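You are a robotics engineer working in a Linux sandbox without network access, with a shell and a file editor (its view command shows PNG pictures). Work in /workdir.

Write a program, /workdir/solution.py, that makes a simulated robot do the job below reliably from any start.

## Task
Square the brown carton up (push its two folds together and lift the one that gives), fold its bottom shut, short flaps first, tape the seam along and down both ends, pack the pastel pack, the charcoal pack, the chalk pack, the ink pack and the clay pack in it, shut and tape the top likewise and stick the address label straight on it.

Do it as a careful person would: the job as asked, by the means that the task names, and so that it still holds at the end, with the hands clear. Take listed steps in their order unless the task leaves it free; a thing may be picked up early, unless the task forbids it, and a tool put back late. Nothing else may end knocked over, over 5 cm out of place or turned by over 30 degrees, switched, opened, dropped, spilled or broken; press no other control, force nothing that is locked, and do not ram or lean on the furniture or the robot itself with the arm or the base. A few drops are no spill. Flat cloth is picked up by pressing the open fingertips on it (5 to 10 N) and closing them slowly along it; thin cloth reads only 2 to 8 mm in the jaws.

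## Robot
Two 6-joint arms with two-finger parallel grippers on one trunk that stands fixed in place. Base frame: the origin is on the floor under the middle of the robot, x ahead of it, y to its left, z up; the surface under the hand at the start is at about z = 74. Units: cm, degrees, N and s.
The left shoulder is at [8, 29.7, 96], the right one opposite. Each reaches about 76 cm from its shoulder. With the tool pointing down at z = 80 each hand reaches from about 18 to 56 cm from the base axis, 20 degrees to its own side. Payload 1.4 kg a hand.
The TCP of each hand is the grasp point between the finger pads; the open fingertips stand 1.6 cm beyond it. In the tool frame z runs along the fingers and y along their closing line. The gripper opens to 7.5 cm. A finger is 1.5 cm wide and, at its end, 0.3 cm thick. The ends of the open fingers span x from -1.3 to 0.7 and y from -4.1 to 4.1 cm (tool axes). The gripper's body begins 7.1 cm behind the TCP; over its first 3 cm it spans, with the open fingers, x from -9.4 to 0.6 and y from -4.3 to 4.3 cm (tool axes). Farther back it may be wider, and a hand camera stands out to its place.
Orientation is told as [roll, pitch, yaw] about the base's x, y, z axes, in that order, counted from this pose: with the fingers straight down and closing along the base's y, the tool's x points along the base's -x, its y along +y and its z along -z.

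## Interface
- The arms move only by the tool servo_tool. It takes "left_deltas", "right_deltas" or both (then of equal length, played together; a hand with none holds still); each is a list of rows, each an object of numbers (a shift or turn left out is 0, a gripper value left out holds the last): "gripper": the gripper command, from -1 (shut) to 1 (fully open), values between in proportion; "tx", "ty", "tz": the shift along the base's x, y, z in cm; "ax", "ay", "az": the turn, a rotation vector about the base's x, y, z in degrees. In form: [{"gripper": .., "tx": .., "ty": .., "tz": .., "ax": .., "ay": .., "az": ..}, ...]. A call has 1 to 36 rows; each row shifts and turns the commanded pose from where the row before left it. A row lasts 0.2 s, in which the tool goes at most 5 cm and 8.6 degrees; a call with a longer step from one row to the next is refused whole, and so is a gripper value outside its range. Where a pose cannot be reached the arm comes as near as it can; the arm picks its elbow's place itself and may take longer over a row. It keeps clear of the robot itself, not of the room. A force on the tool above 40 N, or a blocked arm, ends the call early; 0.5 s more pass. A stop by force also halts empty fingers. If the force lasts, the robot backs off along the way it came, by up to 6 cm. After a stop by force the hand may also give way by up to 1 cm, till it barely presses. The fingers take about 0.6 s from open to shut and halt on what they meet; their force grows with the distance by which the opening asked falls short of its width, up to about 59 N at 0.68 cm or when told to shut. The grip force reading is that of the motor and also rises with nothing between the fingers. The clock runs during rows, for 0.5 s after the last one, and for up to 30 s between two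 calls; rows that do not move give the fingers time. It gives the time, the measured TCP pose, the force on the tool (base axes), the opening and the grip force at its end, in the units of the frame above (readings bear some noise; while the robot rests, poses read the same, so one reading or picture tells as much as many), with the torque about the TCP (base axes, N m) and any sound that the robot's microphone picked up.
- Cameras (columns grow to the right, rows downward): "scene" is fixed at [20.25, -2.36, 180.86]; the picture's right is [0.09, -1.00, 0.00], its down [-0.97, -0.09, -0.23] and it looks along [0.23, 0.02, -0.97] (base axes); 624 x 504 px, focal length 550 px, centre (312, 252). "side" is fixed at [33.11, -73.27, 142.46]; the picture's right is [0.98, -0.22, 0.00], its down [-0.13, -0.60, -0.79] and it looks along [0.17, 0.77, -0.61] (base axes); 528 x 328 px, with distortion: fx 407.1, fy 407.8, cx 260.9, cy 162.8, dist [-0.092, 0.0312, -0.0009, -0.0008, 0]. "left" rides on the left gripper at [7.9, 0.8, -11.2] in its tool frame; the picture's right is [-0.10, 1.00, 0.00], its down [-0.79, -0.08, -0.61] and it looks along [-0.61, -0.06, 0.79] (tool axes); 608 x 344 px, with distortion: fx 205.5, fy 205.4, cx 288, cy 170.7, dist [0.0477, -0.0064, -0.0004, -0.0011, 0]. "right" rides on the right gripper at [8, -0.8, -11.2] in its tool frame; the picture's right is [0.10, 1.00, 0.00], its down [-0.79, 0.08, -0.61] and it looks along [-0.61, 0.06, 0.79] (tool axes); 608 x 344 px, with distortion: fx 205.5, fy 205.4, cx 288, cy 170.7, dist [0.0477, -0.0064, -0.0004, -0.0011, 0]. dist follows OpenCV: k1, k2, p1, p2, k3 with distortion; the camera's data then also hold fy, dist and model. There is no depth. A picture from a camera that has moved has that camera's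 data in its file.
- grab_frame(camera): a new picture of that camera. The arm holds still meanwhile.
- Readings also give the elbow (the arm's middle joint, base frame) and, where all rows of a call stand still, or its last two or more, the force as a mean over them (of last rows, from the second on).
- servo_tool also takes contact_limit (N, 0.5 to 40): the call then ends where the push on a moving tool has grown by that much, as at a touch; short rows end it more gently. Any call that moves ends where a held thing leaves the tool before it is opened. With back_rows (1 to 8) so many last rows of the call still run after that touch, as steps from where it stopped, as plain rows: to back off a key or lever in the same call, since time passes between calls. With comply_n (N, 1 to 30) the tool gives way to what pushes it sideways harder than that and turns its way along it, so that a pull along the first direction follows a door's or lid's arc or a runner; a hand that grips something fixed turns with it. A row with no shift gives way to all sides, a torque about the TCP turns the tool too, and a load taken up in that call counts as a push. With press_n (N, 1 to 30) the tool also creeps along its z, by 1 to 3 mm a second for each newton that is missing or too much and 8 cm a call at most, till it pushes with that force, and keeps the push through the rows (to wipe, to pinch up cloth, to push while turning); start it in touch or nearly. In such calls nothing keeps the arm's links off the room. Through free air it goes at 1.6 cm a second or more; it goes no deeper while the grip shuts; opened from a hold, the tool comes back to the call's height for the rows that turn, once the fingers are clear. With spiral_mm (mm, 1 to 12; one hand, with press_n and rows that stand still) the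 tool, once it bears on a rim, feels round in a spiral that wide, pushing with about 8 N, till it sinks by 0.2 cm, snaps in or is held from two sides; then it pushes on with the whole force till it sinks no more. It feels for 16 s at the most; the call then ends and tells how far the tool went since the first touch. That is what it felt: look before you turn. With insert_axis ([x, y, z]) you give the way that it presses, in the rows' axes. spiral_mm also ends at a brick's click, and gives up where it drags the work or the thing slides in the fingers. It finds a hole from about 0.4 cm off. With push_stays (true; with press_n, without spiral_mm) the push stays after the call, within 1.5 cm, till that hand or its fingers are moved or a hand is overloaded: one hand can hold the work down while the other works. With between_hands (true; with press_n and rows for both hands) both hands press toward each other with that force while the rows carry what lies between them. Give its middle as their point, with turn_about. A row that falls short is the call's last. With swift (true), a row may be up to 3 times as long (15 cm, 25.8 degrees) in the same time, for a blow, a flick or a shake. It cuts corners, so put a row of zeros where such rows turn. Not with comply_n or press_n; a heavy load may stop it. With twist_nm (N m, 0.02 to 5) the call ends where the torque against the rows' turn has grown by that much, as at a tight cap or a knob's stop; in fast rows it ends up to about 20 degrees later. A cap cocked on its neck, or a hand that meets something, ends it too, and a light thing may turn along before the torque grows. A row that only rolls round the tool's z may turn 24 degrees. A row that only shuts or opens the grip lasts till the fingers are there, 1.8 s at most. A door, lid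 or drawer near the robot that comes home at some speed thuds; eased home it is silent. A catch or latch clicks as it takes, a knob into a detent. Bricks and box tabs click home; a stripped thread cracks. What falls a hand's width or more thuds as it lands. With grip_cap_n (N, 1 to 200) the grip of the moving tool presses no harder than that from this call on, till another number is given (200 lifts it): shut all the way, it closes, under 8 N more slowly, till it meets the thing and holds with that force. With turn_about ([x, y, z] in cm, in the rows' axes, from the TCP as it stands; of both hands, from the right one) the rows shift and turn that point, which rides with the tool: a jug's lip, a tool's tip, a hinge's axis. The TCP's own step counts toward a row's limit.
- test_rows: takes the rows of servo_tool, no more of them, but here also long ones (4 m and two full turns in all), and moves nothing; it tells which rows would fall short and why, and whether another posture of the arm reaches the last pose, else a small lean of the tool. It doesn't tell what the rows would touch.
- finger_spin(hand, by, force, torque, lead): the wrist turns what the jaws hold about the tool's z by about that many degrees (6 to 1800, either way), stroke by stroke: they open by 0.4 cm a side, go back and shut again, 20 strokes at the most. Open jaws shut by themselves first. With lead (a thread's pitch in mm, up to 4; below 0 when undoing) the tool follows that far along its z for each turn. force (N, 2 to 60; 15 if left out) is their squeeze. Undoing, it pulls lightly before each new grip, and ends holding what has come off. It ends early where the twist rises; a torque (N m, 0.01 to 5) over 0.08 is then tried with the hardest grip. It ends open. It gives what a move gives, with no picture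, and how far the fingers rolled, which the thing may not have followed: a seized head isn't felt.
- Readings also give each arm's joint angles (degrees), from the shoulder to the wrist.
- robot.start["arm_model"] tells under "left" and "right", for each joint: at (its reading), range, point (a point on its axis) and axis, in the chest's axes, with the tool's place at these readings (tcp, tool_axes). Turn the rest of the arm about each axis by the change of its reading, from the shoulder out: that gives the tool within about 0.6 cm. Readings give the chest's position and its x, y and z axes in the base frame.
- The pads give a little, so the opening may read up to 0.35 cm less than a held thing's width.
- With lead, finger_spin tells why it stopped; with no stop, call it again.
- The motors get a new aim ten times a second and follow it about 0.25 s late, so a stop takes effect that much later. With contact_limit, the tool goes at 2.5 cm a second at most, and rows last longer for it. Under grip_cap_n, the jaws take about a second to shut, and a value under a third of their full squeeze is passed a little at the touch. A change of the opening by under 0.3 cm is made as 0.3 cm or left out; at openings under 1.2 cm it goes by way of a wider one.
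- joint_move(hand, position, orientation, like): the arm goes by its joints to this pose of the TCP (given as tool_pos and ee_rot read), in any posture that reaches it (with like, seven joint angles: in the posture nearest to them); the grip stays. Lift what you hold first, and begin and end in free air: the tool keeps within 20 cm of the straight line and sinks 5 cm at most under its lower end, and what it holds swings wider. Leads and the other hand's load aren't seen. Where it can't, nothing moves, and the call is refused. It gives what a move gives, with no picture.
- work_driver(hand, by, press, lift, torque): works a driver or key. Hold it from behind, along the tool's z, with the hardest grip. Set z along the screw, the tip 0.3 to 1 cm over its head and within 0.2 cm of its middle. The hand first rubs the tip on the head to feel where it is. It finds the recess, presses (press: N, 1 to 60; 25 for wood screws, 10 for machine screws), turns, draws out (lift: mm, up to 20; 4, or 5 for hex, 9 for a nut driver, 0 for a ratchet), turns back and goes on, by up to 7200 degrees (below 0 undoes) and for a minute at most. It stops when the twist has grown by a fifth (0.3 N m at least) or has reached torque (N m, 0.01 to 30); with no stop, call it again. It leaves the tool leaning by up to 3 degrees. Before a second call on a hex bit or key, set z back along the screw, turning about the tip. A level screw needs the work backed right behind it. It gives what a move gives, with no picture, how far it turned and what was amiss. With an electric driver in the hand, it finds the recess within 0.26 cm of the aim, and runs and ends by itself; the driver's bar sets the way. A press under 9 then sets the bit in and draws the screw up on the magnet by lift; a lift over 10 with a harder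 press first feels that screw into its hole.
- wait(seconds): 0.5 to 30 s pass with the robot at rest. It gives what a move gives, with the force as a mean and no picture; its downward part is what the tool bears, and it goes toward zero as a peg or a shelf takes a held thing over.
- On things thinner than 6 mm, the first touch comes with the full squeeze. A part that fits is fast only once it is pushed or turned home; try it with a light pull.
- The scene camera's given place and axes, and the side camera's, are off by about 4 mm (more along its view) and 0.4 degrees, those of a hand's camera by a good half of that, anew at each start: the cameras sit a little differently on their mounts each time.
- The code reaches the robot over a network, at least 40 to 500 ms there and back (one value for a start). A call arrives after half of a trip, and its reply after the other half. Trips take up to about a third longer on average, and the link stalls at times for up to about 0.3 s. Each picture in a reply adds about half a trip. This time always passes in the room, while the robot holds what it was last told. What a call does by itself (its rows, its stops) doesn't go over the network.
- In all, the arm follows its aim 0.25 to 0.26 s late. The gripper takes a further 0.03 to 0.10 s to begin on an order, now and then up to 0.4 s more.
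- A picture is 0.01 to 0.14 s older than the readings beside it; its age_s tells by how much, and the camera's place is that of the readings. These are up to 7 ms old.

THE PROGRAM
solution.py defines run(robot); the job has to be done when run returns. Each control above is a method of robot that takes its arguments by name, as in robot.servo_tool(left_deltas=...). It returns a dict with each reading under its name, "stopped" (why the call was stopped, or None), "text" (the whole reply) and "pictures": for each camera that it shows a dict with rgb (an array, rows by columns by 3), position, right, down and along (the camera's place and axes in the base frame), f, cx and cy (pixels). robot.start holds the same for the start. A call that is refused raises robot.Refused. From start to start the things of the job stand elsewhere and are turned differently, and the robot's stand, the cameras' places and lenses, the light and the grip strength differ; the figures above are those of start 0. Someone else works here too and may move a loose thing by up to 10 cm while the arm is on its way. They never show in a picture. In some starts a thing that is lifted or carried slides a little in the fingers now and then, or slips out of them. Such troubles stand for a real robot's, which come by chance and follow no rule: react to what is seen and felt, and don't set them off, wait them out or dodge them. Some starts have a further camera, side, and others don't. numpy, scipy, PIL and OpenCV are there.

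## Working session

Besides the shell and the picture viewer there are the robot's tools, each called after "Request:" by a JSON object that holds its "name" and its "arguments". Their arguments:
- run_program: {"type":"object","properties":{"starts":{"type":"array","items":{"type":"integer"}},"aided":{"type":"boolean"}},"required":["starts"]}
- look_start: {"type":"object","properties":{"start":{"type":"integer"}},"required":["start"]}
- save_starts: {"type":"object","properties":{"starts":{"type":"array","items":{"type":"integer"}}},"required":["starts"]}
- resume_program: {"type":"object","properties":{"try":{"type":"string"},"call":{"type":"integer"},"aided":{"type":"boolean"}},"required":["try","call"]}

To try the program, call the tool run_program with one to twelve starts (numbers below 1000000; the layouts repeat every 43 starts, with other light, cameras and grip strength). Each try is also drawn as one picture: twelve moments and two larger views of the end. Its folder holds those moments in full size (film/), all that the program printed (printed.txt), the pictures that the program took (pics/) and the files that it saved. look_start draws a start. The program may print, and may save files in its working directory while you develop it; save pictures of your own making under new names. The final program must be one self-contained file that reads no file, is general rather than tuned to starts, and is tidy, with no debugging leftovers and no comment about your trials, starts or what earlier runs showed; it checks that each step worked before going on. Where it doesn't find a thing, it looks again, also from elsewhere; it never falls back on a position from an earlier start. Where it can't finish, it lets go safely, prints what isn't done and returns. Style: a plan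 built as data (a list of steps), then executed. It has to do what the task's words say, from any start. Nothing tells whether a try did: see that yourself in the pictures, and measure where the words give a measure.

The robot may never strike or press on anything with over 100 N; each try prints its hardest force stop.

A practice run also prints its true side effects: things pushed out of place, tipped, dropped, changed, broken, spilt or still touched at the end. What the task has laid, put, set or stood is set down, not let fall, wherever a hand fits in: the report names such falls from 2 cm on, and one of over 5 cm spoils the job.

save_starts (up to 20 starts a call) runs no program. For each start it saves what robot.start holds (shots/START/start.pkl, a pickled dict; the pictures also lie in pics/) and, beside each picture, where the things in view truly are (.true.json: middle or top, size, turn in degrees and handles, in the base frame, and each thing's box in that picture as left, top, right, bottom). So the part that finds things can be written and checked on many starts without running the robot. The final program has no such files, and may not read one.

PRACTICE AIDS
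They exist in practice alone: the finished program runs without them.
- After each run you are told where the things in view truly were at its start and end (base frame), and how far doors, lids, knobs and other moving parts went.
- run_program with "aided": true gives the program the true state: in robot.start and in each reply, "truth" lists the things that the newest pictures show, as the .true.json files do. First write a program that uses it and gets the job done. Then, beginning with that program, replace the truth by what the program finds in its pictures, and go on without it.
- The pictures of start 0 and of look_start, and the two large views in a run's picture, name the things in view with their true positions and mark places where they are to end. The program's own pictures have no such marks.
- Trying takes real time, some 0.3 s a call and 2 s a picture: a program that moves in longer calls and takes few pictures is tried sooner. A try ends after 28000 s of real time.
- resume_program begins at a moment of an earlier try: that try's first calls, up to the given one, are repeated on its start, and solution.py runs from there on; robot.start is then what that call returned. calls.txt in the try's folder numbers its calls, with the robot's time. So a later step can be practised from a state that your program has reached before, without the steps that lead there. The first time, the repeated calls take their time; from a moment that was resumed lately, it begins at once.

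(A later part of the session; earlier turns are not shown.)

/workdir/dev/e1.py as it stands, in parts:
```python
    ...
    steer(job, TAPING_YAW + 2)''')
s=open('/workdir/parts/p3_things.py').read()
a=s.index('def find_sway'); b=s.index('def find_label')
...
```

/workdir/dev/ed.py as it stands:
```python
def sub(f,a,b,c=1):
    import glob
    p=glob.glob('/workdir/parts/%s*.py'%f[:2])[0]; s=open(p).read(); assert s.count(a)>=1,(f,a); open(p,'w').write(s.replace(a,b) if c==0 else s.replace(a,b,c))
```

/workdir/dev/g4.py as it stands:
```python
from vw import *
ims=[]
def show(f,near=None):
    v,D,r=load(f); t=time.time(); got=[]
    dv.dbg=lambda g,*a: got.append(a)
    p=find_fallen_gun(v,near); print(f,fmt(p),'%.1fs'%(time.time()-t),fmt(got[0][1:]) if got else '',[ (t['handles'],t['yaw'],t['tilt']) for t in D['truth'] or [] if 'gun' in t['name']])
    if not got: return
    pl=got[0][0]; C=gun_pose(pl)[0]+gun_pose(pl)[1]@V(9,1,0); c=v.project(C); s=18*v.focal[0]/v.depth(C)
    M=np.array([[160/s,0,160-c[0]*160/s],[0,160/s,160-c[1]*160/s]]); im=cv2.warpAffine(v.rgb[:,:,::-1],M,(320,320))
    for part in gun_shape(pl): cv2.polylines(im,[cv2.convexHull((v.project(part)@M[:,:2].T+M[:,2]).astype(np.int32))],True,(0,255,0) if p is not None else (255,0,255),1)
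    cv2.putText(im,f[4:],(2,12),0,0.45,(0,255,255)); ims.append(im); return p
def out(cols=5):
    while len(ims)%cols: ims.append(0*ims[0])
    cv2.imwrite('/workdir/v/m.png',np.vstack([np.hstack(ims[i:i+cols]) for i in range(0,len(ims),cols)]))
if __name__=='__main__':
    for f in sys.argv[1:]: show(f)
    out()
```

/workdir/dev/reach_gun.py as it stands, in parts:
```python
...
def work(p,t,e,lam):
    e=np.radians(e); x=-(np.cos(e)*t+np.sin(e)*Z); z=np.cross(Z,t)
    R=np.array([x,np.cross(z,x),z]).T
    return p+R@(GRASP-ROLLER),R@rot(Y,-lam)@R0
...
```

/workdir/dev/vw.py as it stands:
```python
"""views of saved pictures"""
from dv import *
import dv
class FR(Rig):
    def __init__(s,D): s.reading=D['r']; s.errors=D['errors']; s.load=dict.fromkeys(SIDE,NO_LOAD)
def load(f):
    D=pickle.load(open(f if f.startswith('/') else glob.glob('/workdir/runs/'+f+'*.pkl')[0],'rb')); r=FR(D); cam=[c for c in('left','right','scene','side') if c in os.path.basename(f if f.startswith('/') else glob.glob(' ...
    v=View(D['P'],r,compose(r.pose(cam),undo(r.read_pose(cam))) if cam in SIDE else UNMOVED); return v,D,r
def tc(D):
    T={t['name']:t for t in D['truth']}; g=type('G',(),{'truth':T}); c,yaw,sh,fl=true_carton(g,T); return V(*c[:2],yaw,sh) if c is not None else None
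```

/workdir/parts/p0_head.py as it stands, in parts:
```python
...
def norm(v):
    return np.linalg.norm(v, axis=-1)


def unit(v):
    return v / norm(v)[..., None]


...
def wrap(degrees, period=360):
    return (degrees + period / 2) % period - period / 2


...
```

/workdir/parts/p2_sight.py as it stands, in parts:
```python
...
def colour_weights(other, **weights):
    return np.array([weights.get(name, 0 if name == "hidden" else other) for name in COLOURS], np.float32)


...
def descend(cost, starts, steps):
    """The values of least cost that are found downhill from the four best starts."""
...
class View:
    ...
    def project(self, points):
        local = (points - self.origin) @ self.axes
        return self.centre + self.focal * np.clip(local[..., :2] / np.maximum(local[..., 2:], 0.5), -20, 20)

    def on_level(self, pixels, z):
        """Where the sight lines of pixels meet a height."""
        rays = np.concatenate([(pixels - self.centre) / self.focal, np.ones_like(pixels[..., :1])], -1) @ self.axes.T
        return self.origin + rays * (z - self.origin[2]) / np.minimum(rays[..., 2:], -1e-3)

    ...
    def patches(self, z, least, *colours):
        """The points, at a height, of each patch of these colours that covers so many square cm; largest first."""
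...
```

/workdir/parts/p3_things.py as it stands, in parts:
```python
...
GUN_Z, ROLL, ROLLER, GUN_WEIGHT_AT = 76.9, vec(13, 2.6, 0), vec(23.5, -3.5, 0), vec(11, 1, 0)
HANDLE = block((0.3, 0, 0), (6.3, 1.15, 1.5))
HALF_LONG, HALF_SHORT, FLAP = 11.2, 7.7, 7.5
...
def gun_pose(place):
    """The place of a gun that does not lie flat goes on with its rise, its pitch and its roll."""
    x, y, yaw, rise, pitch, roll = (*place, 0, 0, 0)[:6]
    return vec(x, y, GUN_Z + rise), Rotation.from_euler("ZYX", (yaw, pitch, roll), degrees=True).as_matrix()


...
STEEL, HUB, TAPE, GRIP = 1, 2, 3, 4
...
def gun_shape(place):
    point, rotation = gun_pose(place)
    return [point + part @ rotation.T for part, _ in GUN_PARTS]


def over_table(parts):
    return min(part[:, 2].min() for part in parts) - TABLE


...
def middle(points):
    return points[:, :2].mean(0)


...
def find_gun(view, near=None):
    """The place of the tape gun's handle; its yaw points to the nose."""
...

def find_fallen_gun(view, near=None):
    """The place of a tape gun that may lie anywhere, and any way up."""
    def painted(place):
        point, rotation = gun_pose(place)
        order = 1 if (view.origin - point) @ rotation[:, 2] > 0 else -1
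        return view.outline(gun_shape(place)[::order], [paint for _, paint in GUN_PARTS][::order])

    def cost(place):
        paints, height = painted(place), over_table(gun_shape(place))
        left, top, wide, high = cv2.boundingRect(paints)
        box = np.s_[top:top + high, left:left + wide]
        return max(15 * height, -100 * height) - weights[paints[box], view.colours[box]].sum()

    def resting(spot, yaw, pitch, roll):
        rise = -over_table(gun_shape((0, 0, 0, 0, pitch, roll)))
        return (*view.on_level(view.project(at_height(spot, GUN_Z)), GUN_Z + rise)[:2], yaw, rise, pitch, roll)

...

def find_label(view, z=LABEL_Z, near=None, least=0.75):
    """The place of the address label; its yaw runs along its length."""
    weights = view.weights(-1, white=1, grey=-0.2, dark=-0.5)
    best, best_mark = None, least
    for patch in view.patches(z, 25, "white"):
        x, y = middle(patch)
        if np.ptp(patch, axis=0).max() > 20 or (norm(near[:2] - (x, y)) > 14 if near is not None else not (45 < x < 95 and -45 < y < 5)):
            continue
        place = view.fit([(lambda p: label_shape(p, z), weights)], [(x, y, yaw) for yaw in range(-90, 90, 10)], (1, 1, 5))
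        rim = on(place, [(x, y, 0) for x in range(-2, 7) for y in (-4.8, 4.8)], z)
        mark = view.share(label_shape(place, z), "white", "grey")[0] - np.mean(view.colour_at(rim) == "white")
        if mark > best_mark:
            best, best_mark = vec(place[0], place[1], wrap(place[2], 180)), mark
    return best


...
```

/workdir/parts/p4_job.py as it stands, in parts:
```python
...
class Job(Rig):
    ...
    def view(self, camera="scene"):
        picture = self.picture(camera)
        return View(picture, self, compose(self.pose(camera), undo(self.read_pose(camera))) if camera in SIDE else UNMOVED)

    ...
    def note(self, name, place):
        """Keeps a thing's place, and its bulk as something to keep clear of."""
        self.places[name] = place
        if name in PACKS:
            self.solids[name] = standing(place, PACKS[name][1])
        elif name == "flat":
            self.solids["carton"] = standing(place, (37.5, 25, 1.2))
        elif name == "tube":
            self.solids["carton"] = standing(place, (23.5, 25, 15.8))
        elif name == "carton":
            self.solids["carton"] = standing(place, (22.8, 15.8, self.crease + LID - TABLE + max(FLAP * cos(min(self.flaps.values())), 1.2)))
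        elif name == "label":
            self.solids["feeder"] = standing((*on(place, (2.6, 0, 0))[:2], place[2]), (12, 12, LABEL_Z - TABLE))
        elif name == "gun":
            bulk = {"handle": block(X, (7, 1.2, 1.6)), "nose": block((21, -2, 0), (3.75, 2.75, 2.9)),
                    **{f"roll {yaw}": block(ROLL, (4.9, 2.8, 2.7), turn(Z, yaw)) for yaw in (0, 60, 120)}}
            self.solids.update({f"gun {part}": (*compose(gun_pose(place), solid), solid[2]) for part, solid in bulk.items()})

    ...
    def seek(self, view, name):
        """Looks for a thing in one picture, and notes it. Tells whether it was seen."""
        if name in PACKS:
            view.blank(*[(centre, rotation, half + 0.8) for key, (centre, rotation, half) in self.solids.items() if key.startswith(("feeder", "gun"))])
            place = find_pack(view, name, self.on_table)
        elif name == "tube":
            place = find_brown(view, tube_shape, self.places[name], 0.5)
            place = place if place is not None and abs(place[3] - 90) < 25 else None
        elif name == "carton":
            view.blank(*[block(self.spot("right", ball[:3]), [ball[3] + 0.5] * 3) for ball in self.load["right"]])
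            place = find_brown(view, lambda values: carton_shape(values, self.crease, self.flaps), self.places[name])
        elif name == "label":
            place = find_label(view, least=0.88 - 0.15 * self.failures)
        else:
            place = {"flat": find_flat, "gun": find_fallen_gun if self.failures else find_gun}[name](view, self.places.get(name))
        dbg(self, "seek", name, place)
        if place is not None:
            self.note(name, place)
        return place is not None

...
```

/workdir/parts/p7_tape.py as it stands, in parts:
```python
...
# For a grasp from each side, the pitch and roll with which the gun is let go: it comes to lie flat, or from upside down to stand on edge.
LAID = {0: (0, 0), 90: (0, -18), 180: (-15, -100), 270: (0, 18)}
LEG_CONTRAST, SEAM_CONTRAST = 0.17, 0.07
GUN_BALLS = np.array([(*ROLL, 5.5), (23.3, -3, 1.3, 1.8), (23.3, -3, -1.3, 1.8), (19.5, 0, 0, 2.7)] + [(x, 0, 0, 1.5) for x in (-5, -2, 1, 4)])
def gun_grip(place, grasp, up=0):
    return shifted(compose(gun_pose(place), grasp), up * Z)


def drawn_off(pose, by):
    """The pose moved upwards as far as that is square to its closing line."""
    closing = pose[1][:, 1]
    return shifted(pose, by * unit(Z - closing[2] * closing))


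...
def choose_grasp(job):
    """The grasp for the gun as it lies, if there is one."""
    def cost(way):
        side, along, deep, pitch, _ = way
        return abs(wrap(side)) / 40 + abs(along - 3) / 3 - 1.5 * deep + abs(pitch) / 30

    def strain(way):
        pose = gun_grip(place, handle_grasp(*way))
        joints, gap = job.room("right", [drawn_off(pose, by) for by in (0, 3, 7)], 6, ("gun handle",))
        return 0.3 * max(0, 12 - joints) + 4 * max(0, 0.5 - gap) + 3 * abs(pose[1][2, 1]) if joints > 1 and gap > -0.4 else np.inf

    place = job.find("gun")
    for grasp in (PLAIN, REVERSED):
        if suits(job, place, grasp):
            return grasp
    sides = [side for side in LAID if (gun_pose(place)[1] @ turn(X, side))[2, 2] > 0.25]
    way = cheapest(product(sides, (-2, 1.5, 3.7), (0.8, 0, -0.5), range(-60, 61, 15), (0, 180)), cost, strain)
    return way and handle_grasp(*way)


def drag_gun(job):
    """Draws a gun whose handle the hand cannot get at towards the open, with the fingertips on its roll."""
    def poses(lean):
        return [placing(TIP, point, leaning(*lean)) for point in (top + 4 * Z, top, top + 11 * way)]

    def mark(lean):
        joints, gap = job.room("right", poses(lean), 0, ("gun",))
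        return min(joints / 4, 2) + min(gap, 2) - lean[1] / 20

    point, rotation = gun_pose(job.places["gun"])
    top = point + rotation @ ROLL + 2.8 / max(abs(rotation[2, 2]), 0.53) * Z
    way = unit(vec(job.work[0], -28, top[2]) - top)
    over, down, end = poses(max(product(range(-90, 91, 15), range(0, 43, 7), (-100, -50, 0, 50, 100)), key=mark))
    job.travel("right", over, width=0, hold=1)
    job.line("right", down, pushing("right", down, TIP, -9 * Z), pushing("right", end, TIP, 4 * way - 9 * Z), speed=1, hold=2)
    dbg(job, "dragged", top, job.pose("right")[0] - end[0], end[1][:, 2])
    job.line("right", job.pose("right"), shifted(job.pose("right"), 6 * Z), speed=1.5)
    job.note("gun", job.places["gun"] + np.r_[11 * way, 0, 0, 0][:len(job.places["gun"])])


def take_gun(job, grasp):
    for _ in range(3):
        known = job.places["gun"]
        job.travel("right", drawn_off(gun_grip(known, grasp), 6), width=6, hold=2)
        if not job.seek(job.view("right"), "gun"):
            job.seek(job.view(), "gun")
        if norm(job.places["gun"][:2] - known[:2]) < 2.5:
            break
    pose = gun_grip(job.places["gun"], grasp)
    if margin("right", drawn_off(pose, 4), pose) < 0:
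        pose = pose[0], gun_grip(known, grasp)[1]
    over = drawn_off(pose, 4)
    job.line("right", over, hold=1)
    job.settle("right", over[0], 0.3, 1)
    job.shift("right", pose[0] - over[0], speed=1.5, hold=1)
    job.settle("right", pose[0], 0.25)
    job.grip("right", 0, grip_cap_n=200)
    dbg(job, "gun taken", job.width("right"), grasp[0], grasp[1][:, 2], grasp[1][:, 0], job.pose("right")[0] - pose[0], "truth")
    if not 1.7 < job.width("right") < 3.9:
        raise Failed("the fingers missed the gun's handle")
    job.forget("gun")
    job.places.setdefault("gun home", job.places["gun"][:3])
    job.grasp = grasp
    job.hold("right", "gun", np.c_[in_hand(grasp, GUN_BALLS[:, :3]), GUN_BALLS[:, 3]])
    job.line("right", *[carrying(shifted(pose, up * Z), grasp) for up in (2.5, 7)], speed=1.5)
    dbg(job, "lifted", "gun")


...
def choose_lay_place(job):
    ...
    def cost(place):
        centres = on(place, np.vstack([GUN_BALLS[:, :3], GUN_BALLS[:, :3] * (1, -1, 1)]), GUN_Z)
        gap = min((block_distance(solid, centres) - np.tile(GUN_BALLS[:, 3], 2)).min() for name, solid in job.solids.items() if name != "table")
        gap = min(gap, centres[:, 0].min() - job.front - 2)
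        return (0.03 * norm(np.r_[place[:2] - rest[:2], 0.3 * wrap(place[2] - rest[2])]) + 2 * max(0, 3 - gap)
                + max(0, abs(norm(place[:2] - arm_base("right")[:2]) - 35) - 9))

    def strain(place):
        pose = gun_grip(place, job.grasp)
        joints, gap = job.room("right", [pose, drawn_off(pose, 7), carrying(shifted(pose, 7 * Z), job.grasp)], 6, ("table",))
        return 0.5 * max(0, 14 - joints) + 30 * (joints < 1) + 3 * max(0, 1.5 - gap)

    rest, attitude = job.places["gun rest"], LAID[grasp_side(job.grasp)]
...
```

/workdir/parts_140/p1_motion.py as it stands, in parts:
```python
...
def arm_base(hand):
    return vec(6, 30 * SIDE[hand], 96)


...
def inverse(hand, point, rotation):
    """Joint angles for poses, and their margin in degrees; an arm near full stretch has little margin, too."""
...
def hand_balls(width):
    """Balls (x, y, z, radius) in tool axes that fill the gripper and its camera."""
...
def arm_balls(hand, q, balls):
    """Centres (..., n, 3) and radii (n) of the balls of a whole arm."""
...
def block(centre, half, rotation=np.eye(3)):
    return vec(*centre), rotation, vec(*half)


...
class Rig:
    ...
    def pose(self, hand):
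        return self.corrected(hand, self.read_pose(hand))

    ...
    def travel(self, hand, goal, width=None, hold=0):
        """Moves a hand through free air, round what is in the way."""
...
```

Request:
{"name": "resume_program", "arguments": {"try": "139_start77", "call": 233, "aided": true}}

```text
start 77: the program ran to its end; ended at 448 s after 46 calls; force stops 0; side effects: none; picture: runs/143_start77/film.png
truly, at the start (base frame, cm): brown carton middle [38.6, 10.0, 74.2], turned -90.0 degrees; pastel pack middle [26.9, 27.9, 75.2], turned 39.0 degrees; brown carton inside top [34.1, 10.0, 81.8], turned -90.0 degrees; charcoal pack middle [32.5, 42.5, 75.1], turned 150.0 degrees; chalk pack middle [41.9, 33.1, 75.4], turned -165.0 degrees; ink pack middle [22.4, 38.5, 76.0], turned 116.0 degrees; clay pack middle [53.6, 36.6, 75.2], turned 45.0 degrees; address label middle [59.0, -16.4, 81.5], turned -79.0 degrees; brown carton back bottom flap middle [29.6, -5.0, 75.1], turned to 0.0 degrees (shut 90.0, open 0.0); brown carton front bottom flap middle [29.7, 10.0, 74.2], turned to 0.0 degrees (shut 90.0, open 0.0); brown carton left bottom flap middle [30.1, 13.5, 74.8], turned to 0.0 degrees (shut 90.0, open 0.0); brown carton right bottom flap middle [30.0, -8.5, 74.4], turned to -0.0 degrees (shut 90.0, open 0.0); brown carton back wall middle [38.5, -5.0, 75.1], turned to 178.0 degrees (shut 90.0, open 0.0); brown carton left wall middle [38.6, 13.5, 74.8], turned to 2.0 degrees (shut 90.0, open 0.0); brown carton back top flap middle [47.4, -5.1, 75.1], turned to 0.0 degrees (shut 90.0, open 0.0); brown carton front top flap middle [47.5, 9.9, 74.2], turned to 0.0 degrees (shut 90.0, open 0.0)
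truly, at the end (base frame, cm): brown carton middle [44.9, 8.1, 86.6], turned 153.0 degrees; pastel pack middle [26.9, 27.9, 75.2], turned 39.0 degrees; brown carton inside top [41.4, 1.3, 91.1], turned 153.0 degrees; charcoal pack middle [32.5, 42.5, 75.1], turned 150.0 degrees; chalk pack middle [41.9, 33.1, 75.4], turned -165.0 degrees; ink pack middle [22.4, 38.5, 76.0], turned 116.0 degrees; clay pack middle [53.6, 36.6, 75.2], turned 45.0 degrees; address label middle [59.0, -16.4, 81.5], turned -79.0 degrees; brown carton right bottom flap middle [35.0, 4.7, 91.2], turned to 92.2 degrees (shut 90.0, open 0.0); brown carton back bottom flap middle [39.6, -3.0, 94.0], turned to 52.7 degrees (shut 90.0, open 0.0); brown carton front bottom flap middle [43.5, 5.4, 94.0], turned to 52.5 degrees (shut 90.0, open 0.0); brown carton back wall middle [38.2, -5.7, 86.6], turned to 88.5 degrees (shut 90.0, open 0.0); brown carton back top flap middle [38.3, -5.6, 77.8], turned to 2.1 degrees (shut 90.0, open 0.0); yellow t-shirt middle [42.7, -49.0, 76.8], its own corners (two of the hem, then the upper outer ends) [[42.7, -60.5, 74.2], [46.6, -47.1, 74.1], [38.4, -46.8, 74.1], [45.6, -53.2, 76.0]], the middle of its top edge [41.0, -56.8, 77.3], 20% lying open; brown carton front top flap middle [44.9, 8.1, 77.8], turned to 1.1 degrees (shut 90.0, open 0.0); brown carton left bottom flap middle [48.0, -2.3, 91.4], turned to 88.4 degrees (shut 90.0, open 0.0)
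truly, parts that move: brown carton back bottom flap turns from 90 (shut) to 0 (open) degrees: 0 at the start, -1.3 to 90.3 on the way, 52.7 at the end; brown carton front bottom flap turns from 90 (shut) to 0 (open) degrees: 0 at the start, -13.6 to 90.3 on the way, 52.5 at the end; brown carton left bottom flap turns from 90 (shut) to 0 (open) degrees: 0 at the start, 0 to 151.8 on the way, 88.4 at the end; brown carton right bottom flap turns from 90 (shut) to 0 (open) degrees: -0 at the start, -1.4 to 156.6 on the way, 92.2 at the end; brown carton back wall turns from 90 (shut) to 0 (open) degrees: 178 at the start, 45 to 178 on the way, 88.5 at the end; brown carton left wall turns from 90 (shut) to 0 (open) degrees: 2 at the start, 2 to 135 on the way, 91.5 at the end; brown carton back top flap turns from 90 (shut) to 0 (open) degrees: 0 at the start, 0 to 5.7 on the way, 2.1 at the end; brown carton front top flap turns from 90 (shut) to 0 (open) degrees: 0 at the start, -0.8 to 1.2 on the way, 1.1 at the end
```

Request:
{"name": "resume_program", "arguments": {"try": "139_start110", "call": 241, "aided": true}}

```text
start 110: the program ran to its end; ended at 551 s after 87 calls; force stops 0; side effects: none; picture: runs/144_start110/film.png
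truly, at the start (base frame, cm): brown carton middle [36.2, 15.8, 74.2], turned -81.0 degrees; pastel pack middle [33.3, 34.2, 75.2], turned -152.0 degrees; brown carton inside top [31.8, 15.1, 81.8], turned -81.0 degrees; charcoal pack middle [45.4, 42.2, 75.1], turned -81.0 degrees; chalk pack middle [56.2, 31.0, 75.4], turned -111.0 degrees; ink pack middle [57.0, 40.5, 76.0], turned 94.0 degrees; clay pack middle [54.2, 18.0, 75.2], turned 86.0 degrees; address label middle [65.1, -12.3, 81.5], turned -78.0 degrees; brown carton back bottom flap middle [29.7, -0.4, 75.1], turned to 0.0 degrees (shut 90.0, open 0.0); brown carton back wall middle [38.5, 1.0, 75.1], turned to 178.0 degrees (shut 90.0, open 0.0); brown carton left bottom flap middle [27.2, 18.0, 74.8], turned to 0.0 degrees (shut 90.0, open 0.0); brown carton left wall middle [35.6, 19.3, 74.8], turned to 2.0 degrees (shut 90.0, open 0.0); brown carton front bottom flap middle [27.4, 14.4, 74.2], turned to 0.0 degrees (shut 90.0, open 0.0); brown carton left top flap middle [44.0, 20.6, 74.8], turned to 0.0 degrees (shut 90.0, open 0.0); brown carton back top flap middle [47.3, 2.4, 75.1], turned to 0.0 degrees (shut 90.0, open 0.0); red tape gun middle [38.1, -20.9, 76.9], turned -1.0 degrees
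truly, at the end (base frame, cm): brown carton middle [43.9, 6.5, 86.6], turned 151.0 degrees; pastel pack middle [33.3, 34.2, 75.2], turned -152.0 degrees; brown carton inside top [40.2, -0.2, 91.1], turned 151.0 degrees; charcoal pack middle [45.4, 42.2, 75.1], turned -81.0 degrees; chalk pack middle [56.2, 31.0, 75.4], turned -111.0 degrees; ink pack middle [57.0, 40.5, 76.0], turned 94.0 degrees; clay pack middle [55.6, 17.8, 75.2], turned 91.0 degrees; address label middle [65.1, -12.3, 81.5], turned -78.0 degrees; brown carton right wall middle [30.1, 5.3, 86.6], turned to 88.0 degrees (shut 90.0, open 0.0); brown carton right bottom flap middle [33.4, 3.4, 91.0], turned to 94.6 degrees (shut 90.0, open 0.0); brown carton right top flap middle [30.2, 5.3, 78.2], turned to 0.4 degrees (shut 90.0, open 0.0); brown carton back bottom flap middle [37.5, -4.0, 94.0], turned to 52.7 degrees (shut 90.0, open 0.0); red tape gun middle [30.7, -59.8, 78.9], turned -74.0 degrees; brown carton front bottom flap middle [42.4, 3.9, 94.0], turned to 52.3 degrees (shut 90.0, open 0.0); brown carton back wall middle [36.0, -6.7, 86.6], turned to 92.0 degrees (shut 90.0, open 0.0); brown carton back top flap middle [36.0, -6.6, 77.8], turned to 1.2 degrees (shut 90.0, open 0.0)
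truly, parts that move: brown carton back bottom flap turns from 90 (shut) to 0 (open) degrees: 0 at the start, -0.4 to 90.7 on the way, 52.7 at the end; brown carton back wall turns from 90 (shut) to 0 (open) degrees: 178 at the start, 45 to 178 on the way, 92 at the end; brown carton left bottom flap turns from 90 (shut) to 0 (open) degrees: 0 at the start, 0 to 168.6 on the way, 97.5 at the end; brown carton left wall turns from 90 (shut) to 0 (open) degrees: 2 at the start, 2 to 135 on the way, 88 at the end; brown carton front bottom flap turns from 90 (shut) to 0 (open) degrees: 0 at the start, -14.9 to 90.4 on the way, 52.3 at the end; brown carton left top flap turns from 90 (shut) to 0 (open) degrees: 0 at the start, 0 to 0.2 on the way, 0.2 at the end; brown carton back top flap turns from 90 (shut) to 0 (open) degrees: 0 at the start, -0.9 to 2.5 on the way, 1.2 at the end; brown carton front top flap turns from 90 (shut) to 0 (open) degrees: 0 at the start, -0.7 to 1.9 on the way, 0.6 at the end
```

Request:
{"name": "resume_program", "arguments": {"try": "139_start81", "call": 235, "aided": true}}

```text
start 81: the program ran to its end; ended at 552 s after 85 calls; force stops 2, the hardest at 44 N; side effects: none; picture: runs/145_start81/film.png
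truly, at the start (base frame, cm): brown carton middle [38.9, 4.4, 74.2], turned -79.0 degrees; pastel pack middle [35.6, 24.8, 75.2], turned 19.0 degrees; brown carton inside top [34.5, 3.5, 81.8], turned -79.0 degrees; charcoal pack middle [40.5, 37.0, 75.1], turned 23.0 degrees; chalk pack middle [59.4, 13.6, 75.4], turned 10.0 degrees; ink pack middle [52.5, 38.0, 76.0], turned 62.0 degrees; clay pack middle [53.3, 26.1, 75.2], turned 20.0 degrees; address label middle [68.8, -22.7, 81.5], turned -79.0 degrees; brown carton back bottom flap middle [33.1, -12.1, 75.1], turned to 0.0 degrees (shut 90.0, open 0.0); brown carton front bottom flap middle [30.2, 2.6, 74.2], turned to 0.0 degrees (shut 90.0, open 0.0); brown carton left bottom flap middle [29.8, 6.2, 74.8], turned to 0.0 degrees (shut 90.0, open 0.0); brown carton left wall middle [38.2, 7.8, 74.8], turned to 2.0 degrees (shut 90.0, open 0.0); brown carton back wall middle [41.8, -10.3, 75.1], turned to 178.0 degrees (shut 90.0, open 0.0); brown carton left top flap middle [46.5, 9.5, 74.8], turned to 0.0 degrees (shut 90.0, open 0.0); brown carton front top flap middle [47.6, 6.2, 74.2], turned to 0.0 degrees (shut 90.0, open 0.0); brown carton back top flap middle [50.6, -8.5, 75.1], turned to 0.0 degrees (shut 90.0, open 0.0)
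truly, at the end (base frame, cm): brown carton middle [44.6, 7.9, 86.6], turned 152.0 degrees; pastel pack middle [35.6, 24.8, 75.2], turned 19.0 degrees; brown carton inside top [41.1, 1.1, 91.1], turned 152.0 degrees; charcoal pack middle [40.5, 37.0, 75.1], turned 23.0 degrees; chalk pack middle [59.4, 13.6, 75.4], turned 10.0 degrees; ink pack middle [52.5, 38.0, 76.0], turned 62.0 degrees; clay pack middle [53.3, 26.1, 75.2], turned 20.0 degrees; address label middle [68.8, -22.7, 81.5], turned -79.0 degrees; brown carton right wall middle [31.1, 6.3, 86.6], turned to 89.9 degrees (shut 90.0, open 0.0); brown carton right bottom flap middle [34.5, 4.5, 90.9], turned to 96.6 degrees (shut 90.0, open 0.0); brown carton right top flap middle [31.2, 6.3, 78.2], turned to 0.1 degrees (shut 90.0, open 0.0); brown carton back bottom flap middle [38.9, -3.0, 94.0], turned to 53.0 degrees (shut 90.0, open 0.0); brown carton front bottom flap middle [43.2, 5.2, 94.0], turned to 52.7 degrees (shut 90.0, open 0.0); brown carton back wall middle [37.5, -5.7, 86.6], turned to 90.1 degrees (shut 90.0, open 0.0); brown carton back top flap middle [37.4, -5.8, 77.8], turned to -1.1 degrees (shut 90.0, open 0.0); brown carton left bottom flap middle [47.6, -2.3, 90.9], turned to 96.3 degrees (shut 90.0, open 0.0)
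truly, parts that move: brown carton back bottom flap turns from 90 (shut) to 0 (open) degrees: 0 at the start, -0.6 to 90.7 on the way, 53 at the end; brown carton front bottom flap turns from 90 (shut) to 0 (open) degrees: 0 at the start, -13.9 to 90.5 on the way, 52.7 at the end; brown carton left bottom flap turns from 90 (shut) to 0 (open) degrees: 0 at the start, 0 to 167.7 on the way, 96.3 at the end; brown carton left wall turns from 90 (shut) to 0 (open) degrees: 2 at the start, 2 to 135 on the way, 89.9 at the end; brown carton back wall turns from 90 (shut) to 0 (open) degrees: 178 at the start, 45 to 178 on the way, 90.1 at the end; brown carton left top flap turns from 90 (shut) to 0 (open) degrees: 0 at the start, 0 to 0.2 on the way, 0.2 at the end; brown carton front top flap turns from 90 (shut) to 0 (open) degrees: 0 at the start, -0.2 to 3.8 on the way, 1.6 at the end; brown carton back top flap turns from 90 (shut) to 0 (open) degrees: 0 at the start, -3 to 3.8 on the way, -1.1 at the end
```

```bash
cd /workdir; for d in runs/14[2-5]_start*; do echo "--- $d"; sed -n '/===== drop 0/,$p' $d/log.txt | sed -E 's/ +/ /g; s/\[ /[/g' | awk '/=====/{print;skip=1} skip&&/lifted/{skip=0;next} !skip' | grep -v -E "SOUND|route|rejoin|gun None" | cut -c1-150; done
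```

```text
--- runs/142_start45
===== drop 0
[250 t390] seek gun [54.3 -40.5 155. -1.3 -2.7 181.5] 
[252 t395] seek gun [53.7 -40.1 153.7 -1.3 -5.2 181.2] true [54.2 -40.7 -0.8] 155.0 tilt 176
[258 t404] gun taken 2.2 [1.5 -0. -0.5] [-0.3 0. 1. ] [1. 0. 0.3] [-0.3 0. -0.4] 
[260 t406] lifted | handle [-0.8 -0.2 -0.9] centre-handle [9.3 1.7 0.5]
[263 t417] gun down [24. -50. 285. 1.8 -15. -100. ] [-0.1 0.6 0.6] 
TROUBLE [274] Failed rest_gun:173 > choose_grasp:63 > find:120
Could not rest: the gun is nowhere to be seen
TROUBLE [287] Failed rest_gun:173 > choose_grasp:63 > find:120
Could not rest: the gun is nowhere to be seen
RESULT 0 2 the gun is nowhere to be seen {'name': 'red tape gun', 'centre': [21.2, -51.9, 76.7], 'size': [30.7, 12.5, 5.8], 'yaw': 2.0, 'tilt': 174, '
--- runs/143_start77
===== drop 0
TROUBLE [260] Failed rest_gun:173 > choose_grasp:63 > find:120
Could not rest: the gun is nowhere to be seen
TROUBLE [273] Failed rest_gun:173 > choose_grasp:63 > find:120
Could not rest: the gun is nowhere to be seen
RESULT 0 2 the gun is nowhere to be seen {'name': 'red tape gun', 'centre': [46.3, -41.5, 77.2], 'size': [30.7, 12.5, 5.8], 'yaw': 147.0, 'tilt': 174,
--- runs/144_start110
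===== drop 0
[268 t428] seek gun [53.1 -40.1 120.3 -0.2 -1.3 179. ] 
[270 t439] dragged [48.8 -27.5 79.9] [-1. 0.2 -0. ] [0. 0. -1.] 
[273 t444] seek gun [48.7 -34.6 162.4 0.9 2.6 183.8] 
[275 t454] dragged [37.1 -28.2 79.8] [1.7 -0.3 0.1] [0. 0. -1.] 
[278 t459] seek gun [57. -38.8 137.5 -0.4 -2.4 182.1] 
[285 t474] gun taken 2.2 [-2. 0. 0.] [-0.5 0. 0.9] [0.9 0. 0.5] [0.3 -0. -0.1] 
 !! [286] stopped in row 8 (right hand): the held thing left the tool; the commanded pose is now the measured one
[286] l t477.0 p[11.2 10.9 99.2] e[0.2 -0.1 0.2] r[-1. -0. -0.] m10 F[0.7 0.5 -1.5] w0.0
[286] r t477.0 p[58.5 -40. 83.3] e[0.5 0.1 8.5] r[1. 1. 1.] m15 F[-1.3 -0.4 -1.7] w0.0
TROUBLE [286] Failed rest_gun:174 > take_gun:116 > line:281 > follow:278 > play:238
Could not rest: the move was stopped: stopped in row 8 (right hand): the held thing left the tool; the commanded pose is now the measured one
[291 t483] seek gun [57.2 -39.1 139.7 -0.4 -1.5 181.7] 
[294 t489] seek gun [57.3 -39.1 140.4 1. 3.5 180.2] true [57.6 -40.1 -0.8] 140.0 tilt 176
[300 t499] gun taken 2.2 [-2. 0. 0.8] [-0.5 0. 0.9] [0.9 0. 0.5] [0. -0. -0.2] 
[302 t502] lifted | handle [-0.7 -0.4 1.8] centre-handle [9.3 1.7 -1. ]
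[305 t512] gun down [28. -50. 285. 1.8 -15. -100. ] [-0.2 0.6 0.7] 
[316 t532] seek gun [27.3 -50.2 286.6 0.4 -20.1 -95.4] 
[318 t537] seek gun [26.9 -51.1 286.5 1.3 -1.7 89.1] true [27.7 -50.9 0.3] -72.0 tilt 90
[322 t544] gun taken 4.6 [3.7 0.8 -0. ] [0. 1. -0.] [-1. 0. 0.] [0. -0.2 -0. ] 
TROUBLE [322] Failed rest_gun:174 > take_gun:111
Could not rest: the fingers missed the gun's handle
RESULT 0 2 the fingers missed the gun's handle {'name': 'red tape gun', 'centre': [30.7, -59.8, 78.9], 'size': [30.7, 12.5, 5.8], 'yaw': -74.0, 'tilt'
--- runs/145_start81
===== drop 0
[254 t418] seek gun [65.1 -30.8 152.3 0.4 -22.1 -83.2] 
[256 t432] dragged [53.4 -25.1 85.1] [-4.8 -0.2 -2.9] [0. 0. -1.] 
[259 t439] seek gun [42.7 -40.5 87.5 -0.9 1. 179.8] 
[261 t444] seek gun [42.7 -40.5 88.1 -0.6 -0.1 182.8] true [42.5 -40. 0. ] 89.0 tilt 180
[266 t451] gun taken 2.2 [3.7 -0. -0.5] [0. 0. 1.] [1. 0. -0.] [-0.1 0.1 -0.2] 
[268 t454] lifted | handle [0.2 -0.1 -0.7] centre-handle [9.4 1.8 -0. ]
[271 t463] gun down [32. -26. 345. 1.8 -15. -100. ] [-0.5 0.2 0.8] 
[275 t472] seek gun [30.1 -27. 345. -0. 0.7 177.5] true [30.1 -27.4 -0.8] -13.0 tilt 176
[277 t476] seek gun [31.5 -27.7 346.3 -2. -4.3 178.6] true [30.1 -27. -0.8] -13.0 tilt 174
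 !! [281] stopped in row 2 (right hand): the force on the tool passed its limit at 44 N (the readings are from after the
[281] l t482.9 p[11.1 10.8 99. ] e[0.1 -0.2 -0. ] r[-0. -1. -0.] m10 F[-0.3 -0.5 -0.7] w0.0
[281] r t482.9 p[34.8 -28.7 75.8] e[-0.4 0.4 2.1] r[1. 2. 0.] m36 F[-0.7 -1.1 9.6] w5.97
[283 t485] gun taken 2.2 [3.7 0. 0.8] [0.3 0. 1. ] [-1. 0. 0.3] [-0.2 0.2 1.4] 
[285 t487] lifted | handle [1.6 -0.2 0.3] centre-handle [9.3 1.8 -0.1]
[288 t496] gun down [36. -22. 0. 1.8 -15. -100. ] [-0.3 0.1 -0. ] 
[293 t504] seek gun [39.6 -31.7 34.2 0.4 -22.7 -90.7] 
[295 t510] seek gun [41. -31.6 32.7 1. -26. 258. ] true [39.4 -31.9 0.3] 33.0 tilt 90
[299 t517] gun taken 5.0 [3.7 0.8 -0. ] [0. 1. -0.] [-1. 0. 0.] [0.2 -0.1 0.1] 
TROUBLE [299] Failed rest_gun:174 > take_gun:111
Could not rest: the fingers missed the gun's handle
[305 t526] seek gun [39.3 -31.1 33.4 0.7 -24.4 -93.6] 
[307 t531] seek gun [41.8 -30.5 30.7 1.4 -19.8 256.2] true [39.2 -31.5 0.3] 31.0 tilt 90
[309 t534] seek gun [42.4 -30.2 27.7 1.8 -4.9 -111.8] true [39.2 -31.5 0.3] 31.0 tilt 90
 !! [313] stopped in row 3 (right hand): the force on the tool passed its limit at 40 N (the readings are from after the
[313] l t541.4 p[11.1 10.8 99. ] e[0. 0. 0.] r[0. -0. 0.] m10 F[0. -0.2 -0.6] w0.0
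[313] r t541.4 p[47.6 -29.7 80.6] e[2.5 -0.6 3.3] r[-6. -8. 0.] m37 F[-1. -0.8 1.4] w5.97
[315 t544] gun taken 0.0 [3.7 0.8 -0. ] [0. 1. -0.] [-1. 0. 0.] [0.4 0.3 0.8] 
TROUBLE [315] Failed rest_gun:174 > take_gun:111
Could not rest: the fingers missed the gun's handle
RESULT 0 2 the fingers missed the gun's handle {'name': 'red tape gun', 'centre': [51.6, -29.8, 78.9], 'size': [30.7, 12.5, 5.8], 'yaw': 28.0, 'tilt':
```

```bash
cd /workdir/dev; ls ../runs/143_start77 | grep d0.*png | tr '\n' ' '; ls ../runs/142_start45 | grep d0.*png | tr '\n' ' '; for d in ../runs/14[1-5]*; do echo $d $(stat -c %y $d/log.txt | cut -c12-19) $(ls -tr $d | head -1) $(stat -c %y $d/$(ls -tr $d | head -1) | cut -c12-19); done
```

```text
p002_d0_scene.png p003_d0_right.png p004_d0_scene.png p005_d0_scene.png p006_d0_right.png p007_d0_right.png p008_d0_right.png p009_d0_scene.png p010_d0_scene.png p011_d0_right.png p012_d0_right.png p013_d0_right.png p002_d0_scene.png p003_d0_right.png p004_d0_scene.png p005_d0_right.png p006_d0_scene.png p007_d0_scene.png p008_d0_right.png p009_d0_right.png p010_d0_right.png p011_d0_scene.png p012_d0_scene.png p013_d0_right.png p014_d0_right.png p015_d0_right.png ../runs/141_start43 01:03:35 film.png 00:00:00
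../runs/141_start44 01:08:50 film.png 00:00:00
../runs/141_start45 01:07:06 film.png 00:00:00
../runs/141_start46 01:03:50 film.png 00:00:00
../runs/142_start45 01:36:53 film.png 00:00:00
../runs/143_start77 01:46:41 film.png 00:00:00
../runs/144_start110 01:58:22 film.png 00:00:00
../runs/145_start81 02:10:35 film.png 00:00:00
```

```bash
cd /workdir/dev; OMP_NUM_THREADS=1 python3 g4.py 143_start77/p00{4,6,7,8} 142_start45/p0{06,08,09,10} 144_start110/p00{4,6} | cut -c1-200
```

```text
143_start77/p004 None 1.6s [292, 613, 0, 114] []
143_start77/p006 None 1.5s [239, 375, 2104, 2416] [([[53.1, -48.1, 77.5]], 147.0, 174)]
143_start77/p007 None 1.7s [443, 703, 0, 89] []
143_start77/p008 None 0.0s  []
142_start45/p006 None 0.8s [267, 704, 800, 1332] [([[11.9, -50.4, 75.8]], 2.0, 174)]
142_start45/p008 None 0.8s [253, 774, 0, 88] []
142_start45/p009 None 0.0s  []
142_start45/p010 None 0.9s [206, 457, 0, 47] []
144_start110/p004 None 1.3s [0, 0, 0, 0] [([[25.4, -48.4, 76.9]], 75.0, 0)]
144_start110/p006 [ 25.  -47.3  74.7] 1.6s [1593, 1804, 2914, 3277] [([[25.4, -48.4, 76.9]], 75.0, 0)]
```

View /workdir/v/m.png

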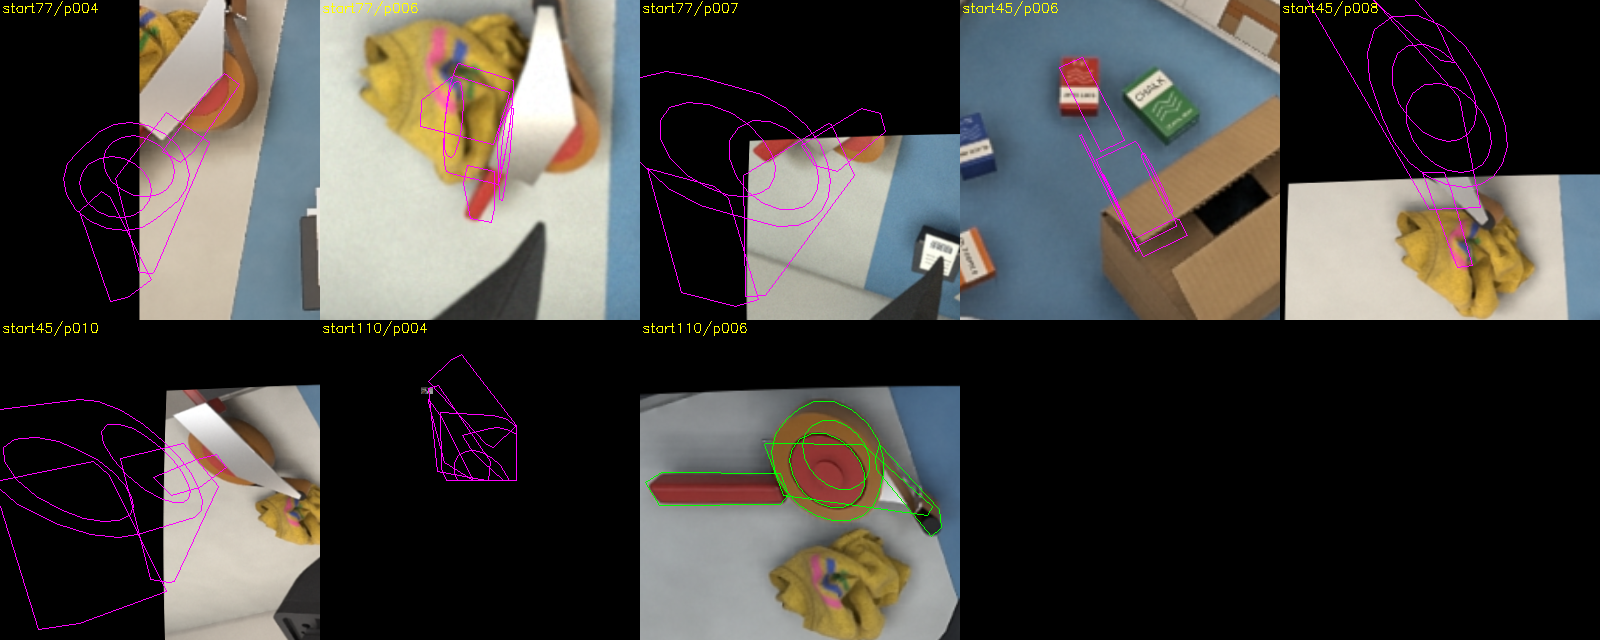

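```bash
cd /workdir/dev; cat > e.py <<'EOF'
from ed import sub
p='/workdir/parts/p3_things.py'; s=open(p).read()
a=s.index('    def resting('); b=s.index('def find_label')
s=s[:a]+'''    def starts(roll):
        for pitch in (-20, 0, 20):
            rise = -over_table(gun_shape((0, 0, 0, 0, pitch, roll)))
            for pixel, part, yaw in product(pixels, (0 * ROLL, ROLL + Y), range(0, 360, 15)):
                point, rotation = gun_pose((0, 0, yaw, rise, pitch, roll))
                point = point + rotation @ part
                yield (*(view.on_level(pixel, point[2]) - point)[:2], yaw, rise, pitch, roll)

    def agrees(place):
        paints = painted(place) * (view.colours != HIDDEN)
        marks = [weights[paint, view.colours[paints == paint]] for paint in (GRIP, TAPE)]
        return all(len(mark) > 150 and np.mean(mark > 0) > least for mark, least in zip(marks, (0.72, 0.55)))

    red, steps = colour_weights(-1.5, red=2, orange=-0.5), (1, 1, 6, 2, 10, 20)
    weights = np.array([0 * red, colour_weights(-0.7, grey=0.3, white=0.2, dark=0.2), red, colour_weights(-1, orange=1, brown=0.1, yellow=-0.4), red])
    pixels = [view.project(patch.mean(0)) for patch in view.patches(GUN_Z, 5, "red") if middle(patch)[1] < 12][:3]
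    fits = [descend(cost, starts(roll), steps) for roll in (-90, 0, 90, 180) if pixels]
    place = min(filter(agrees, fits), key=cost, default=None)
    dbg(view, min(fits, key=cost, default=None) if place is None else place, [cost(f) for f in fits], [agrees(f) for f in fits])
    lies_flat = place is not None and gun_pose(place)[1][2, 2] > cos(14) and place[3] < 1.5
    return find_gun(view, place) if lies_flat else place


'''+s[b:]
s=s.replace('def find_fallen_gun(view, near=None):','def find_fallen_gun(view):').replace('(6.3, 1.15, 1.5)','(6.3, 1.15, 1.6)')
open(p,'w').write(s)
sub('p4','''        else:
            place = {"flat": find_flat, "gun": find_fallen_gun if self.failures else find_gun}[name](view, self.places.get(name))''','''        elif name == "gun" and self.failures:
            place = find_fallen_gun(view)
        else:
            place = {"flat": find_flat, "gun": find_gun}[name](view, self.places.get(name))''')
sub('p4','''"nose": block((21, -2, 0), (3.75, 2.75, 2.9)),''','''"nose": block((21, -2, 0), (3.75, 2.75, 2.9)), "plate": block((11, 1, -2.75), (5.5, 2.8, 0.2)),''')
sub('p7','180: (-15, -100)','180: (-6, -96)')
sub('p7','''        job.travel("right", drawn_off(gun_grip(known, grasp), 6), width=6, hold=2)
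        if not job.seek(job.view("right"), "gun"):
            job.seek(job.view(), "gun")
''','''        job.travel("right", drawn_off(gun_grip(known, grasp), 6), width=6 if len(known) == 3 else 7, hold=2)
        for camera in ("right", "scene") if len(known) == 3 else ():
            if (place := find_gun(job.view(camera), known)) is not None:
                dbg(job, "seek", "gun", place)
                job.note("gun", place)
                break
''')
sub('p7','''6, ("gun handle",))
        return 0.3 * max(0, 12 - joints) + 4 * max(0, 0.5 - gap) + 3 * abs(pose[1][2, 1]) if joints > 1 and gap > -0.4 else np.inf''','''7, ("gun handle", "cloth"))
        return 0.3 * max(0, 12 - joints) + 4 * max(0, -gap) + 3 * abs(pose[1][2, 1]) if joints > 1 and gap > -0.7 else np.inf''')
sub('p7','(-2, 1.5, 3.7), (0.8, 0, -0.5)','(0, 1.8, 3.5), (0.8, 0.3, -0.3)')
sub('p7','- 1.5 * deep +','- 2.5 * deep +')
sub('p7','''(top + 4 * Z, top, top + 11 * way)]''','''(top + 4 * Z, top, top + way)]''')
sub('p7','''    way = unit(vec(job.work[0], -28, top[2]) - top)
''','''    way = vec(job.work[0], CLEARING, top[2]) - top
    way *= min(1, 11 / norm(way))
''')
sub('p7','4 * way - 9 * Z','4 * unit(way) - 9 * Z')
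sub('p7','np.r_[11 * way, 0, 0, 0]','np.r_[way, 0, 0, 0]')
sub('p7','''LEG_CONTRAST, SEAM''','''CLEARING = -28  # how far to the side the table is free, between the carton and the cloth
LEG_CONTRAST, SEAM''')
sub('p7','''        return (0.03 * norm(np.r_[place[:2] - rest[:2], 0.3 * wrap(place[2] - rest[2])]) + 2 * max(0, 3 - gap)
                + max(0, abs(norm(place[:2] - arm_base("right")[:2]) - 35) - 9))
''','''        return 0.2 * abs(centres[:, 1] - CLEARING).max() + 2 * max(0, 3 - gap) + max(0, abs(norm(place[:2] - arm_base("right")[:2]) - 35) - 9)
''')
sub('p7','''        return 0.5 * max(0, 14 - joints) + 30 * (joints < 1) + 3 * max(0, 1.5 - gap)
''','''        centres, radii = arm_balls("right", inverse("right", *pose)[0], hand_balls(3))
        return 0.5 * max(0, 10 - joints) + 30 * (joints < 1) + 3 * max(0, 1.5 - gap) + 5 * max(0, TABLE + 0.5 - (centres[:, 2] - radii).min())
''')
EOF
python3 e.py; sed -i 's/p=find_fallen_gun(v,near)/p=find_fallen_gun(v)/; s/if not got: return/if not got or got[0][0] is None: return/' g4.py;  OMP_NUM_THREADS=1 python3 g4.py 143_start77/p00{4,6} 142_start45/p0{04,06,10} 139_start73/p14{0,1} 138_start71/p05{2,3} 137_start7/p0{49,51}  145_start81/p004 141_start43/p01{4,5,6} | cut -c1-200
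```

```text
143_start77/p004 None 2.5s [[285.7, -9.5, -826.0, -1424.4], [False, False, False, False]] []
143_start77/p006 None 2.8s [[16.8, -75.9, 12.8, 55.8], [False, False, False, False]] [([[53.1, -48.1, 77.5]], 147.0, 174)]
142_start45/p004 [ 54.3 -40.6 154.6  -0.4   0.3 182.8] 2.5s [[-8.7, -68.8, -57.0, -1715.5], [False, False, False, True]] []
142_start45/p006 None 0.0s [[], []] [([[11.9, -50.4, 75.8]], 2.0, 174)]
142_start45/p010 None 3.2s [[-710.6, -400.7, -451.4, -358.1], [False, False, False, False]] []
139_start73/p140 [ 61.9 -17.6 177.4   5.4   1.2 -88. ] 3.4s [[-3689.9, -3682.0, -2934.5, 0.0], [True, True, True, False]] []
139_start73/p141 [ 62.  -19.1 174.5   9.   14.2 -92.3] 1.4s [[-2727.7, -1290.3, -2113.5, -2654.7], [True, False, True, True]] []
138_start71/p052 [ 75.3 -25.6 199.    7.3  17.9 201.8] 1.3s [[-2681.6, 193.8, -2609.0, -2723.6], [True, False, True, True]] []
138_start71/p053 [  74.3  -25.9  202.5    7.5   18.2 -156.5] 1.3s [[-1226.1, -161.0, -198.4, -1226.0], [True, False, False, True]] []
137_start7/p049 [ 50.8 -39.5 169.7  -0.5  -5.  182. ] 1.4s [[-4850.7, -73.2, -4573.1, -4885.7], [True, False, True, True]] [([[51.4, -40.4, 76.1]], 169.0, 176)]
137_start7/p051 [ 51.3 -40.3 168.9   0.   -0.4 182.8] 1.5s [[394.5, 241.5, 433.3, -2659.8], [False, False, False, True]] [([[51.4, -40.6, 76.1]], 168.0, 176)]
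145_start81/p004 [ 65.1 -30.9 152.2   0.3 -22.1 -83.1] 1.2s [[-2250.1, -2200.3, -1275.3, -401.2], [True, True, True, False]] []
141_start43/p014 [ 32.4 -47.9  52.9] 3.7s [[-4703.0, -4673.1, -544.9, -1051.6], [True, True, False, False]] [([[32.4, -48.4, 76.9]], 53.0, 0)]
141_start43/p015 [ 32.5 -48.3  53.4] 4.7s [[-14789.9, -26482.6, -24567.6, -22377.8], [False, True, False, False]] [([[32.4, -48.4, 76.9]], 53.0, 0)]
141_start43/p016 [ 84.6 -40.4 161.3   1.4 -23.6 -84.9] 1.7s [[-2403.6, -2323.7, -1707.6, -848.7], [True, True, True, False]] []
```

```bash
cd /workdir/dev; cat > g5.py <<'EOF'
from vw import *
pal=np.array([(200,120,60),(128,128,128),(60,100,140),(0,140,255),(0,255,255),(0,0,255),(0,200,0),(255,0,0),(30,30,30),(255,255,255),(255,0,255)],np.uint8)
v,D,r=load('143_start77/p006'); print([(middle(p).round(),len(p)) for p in v.patches(GUN_Z,5,'red')])
im=v.rgb[:,:,::-1].copy()
for part in gun_shape((53.1,-48.1,147,0.6,0,180)): cv2.polylines(im,[cv2.convexHull(v.project(part).astype(np.int32))],True,(0,255,0),1)
cv2.imwrite('/workdir/v/m.png',np.hstack([im,pal[v.colours]]))
EOF
OMP_NUM_THREADS=1 python3 g5.py
```

```text
[(array([ 54., -49.]), 375), (array([ 46., -37.]), 210), (array([ 37., -49.]), 223)]
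```

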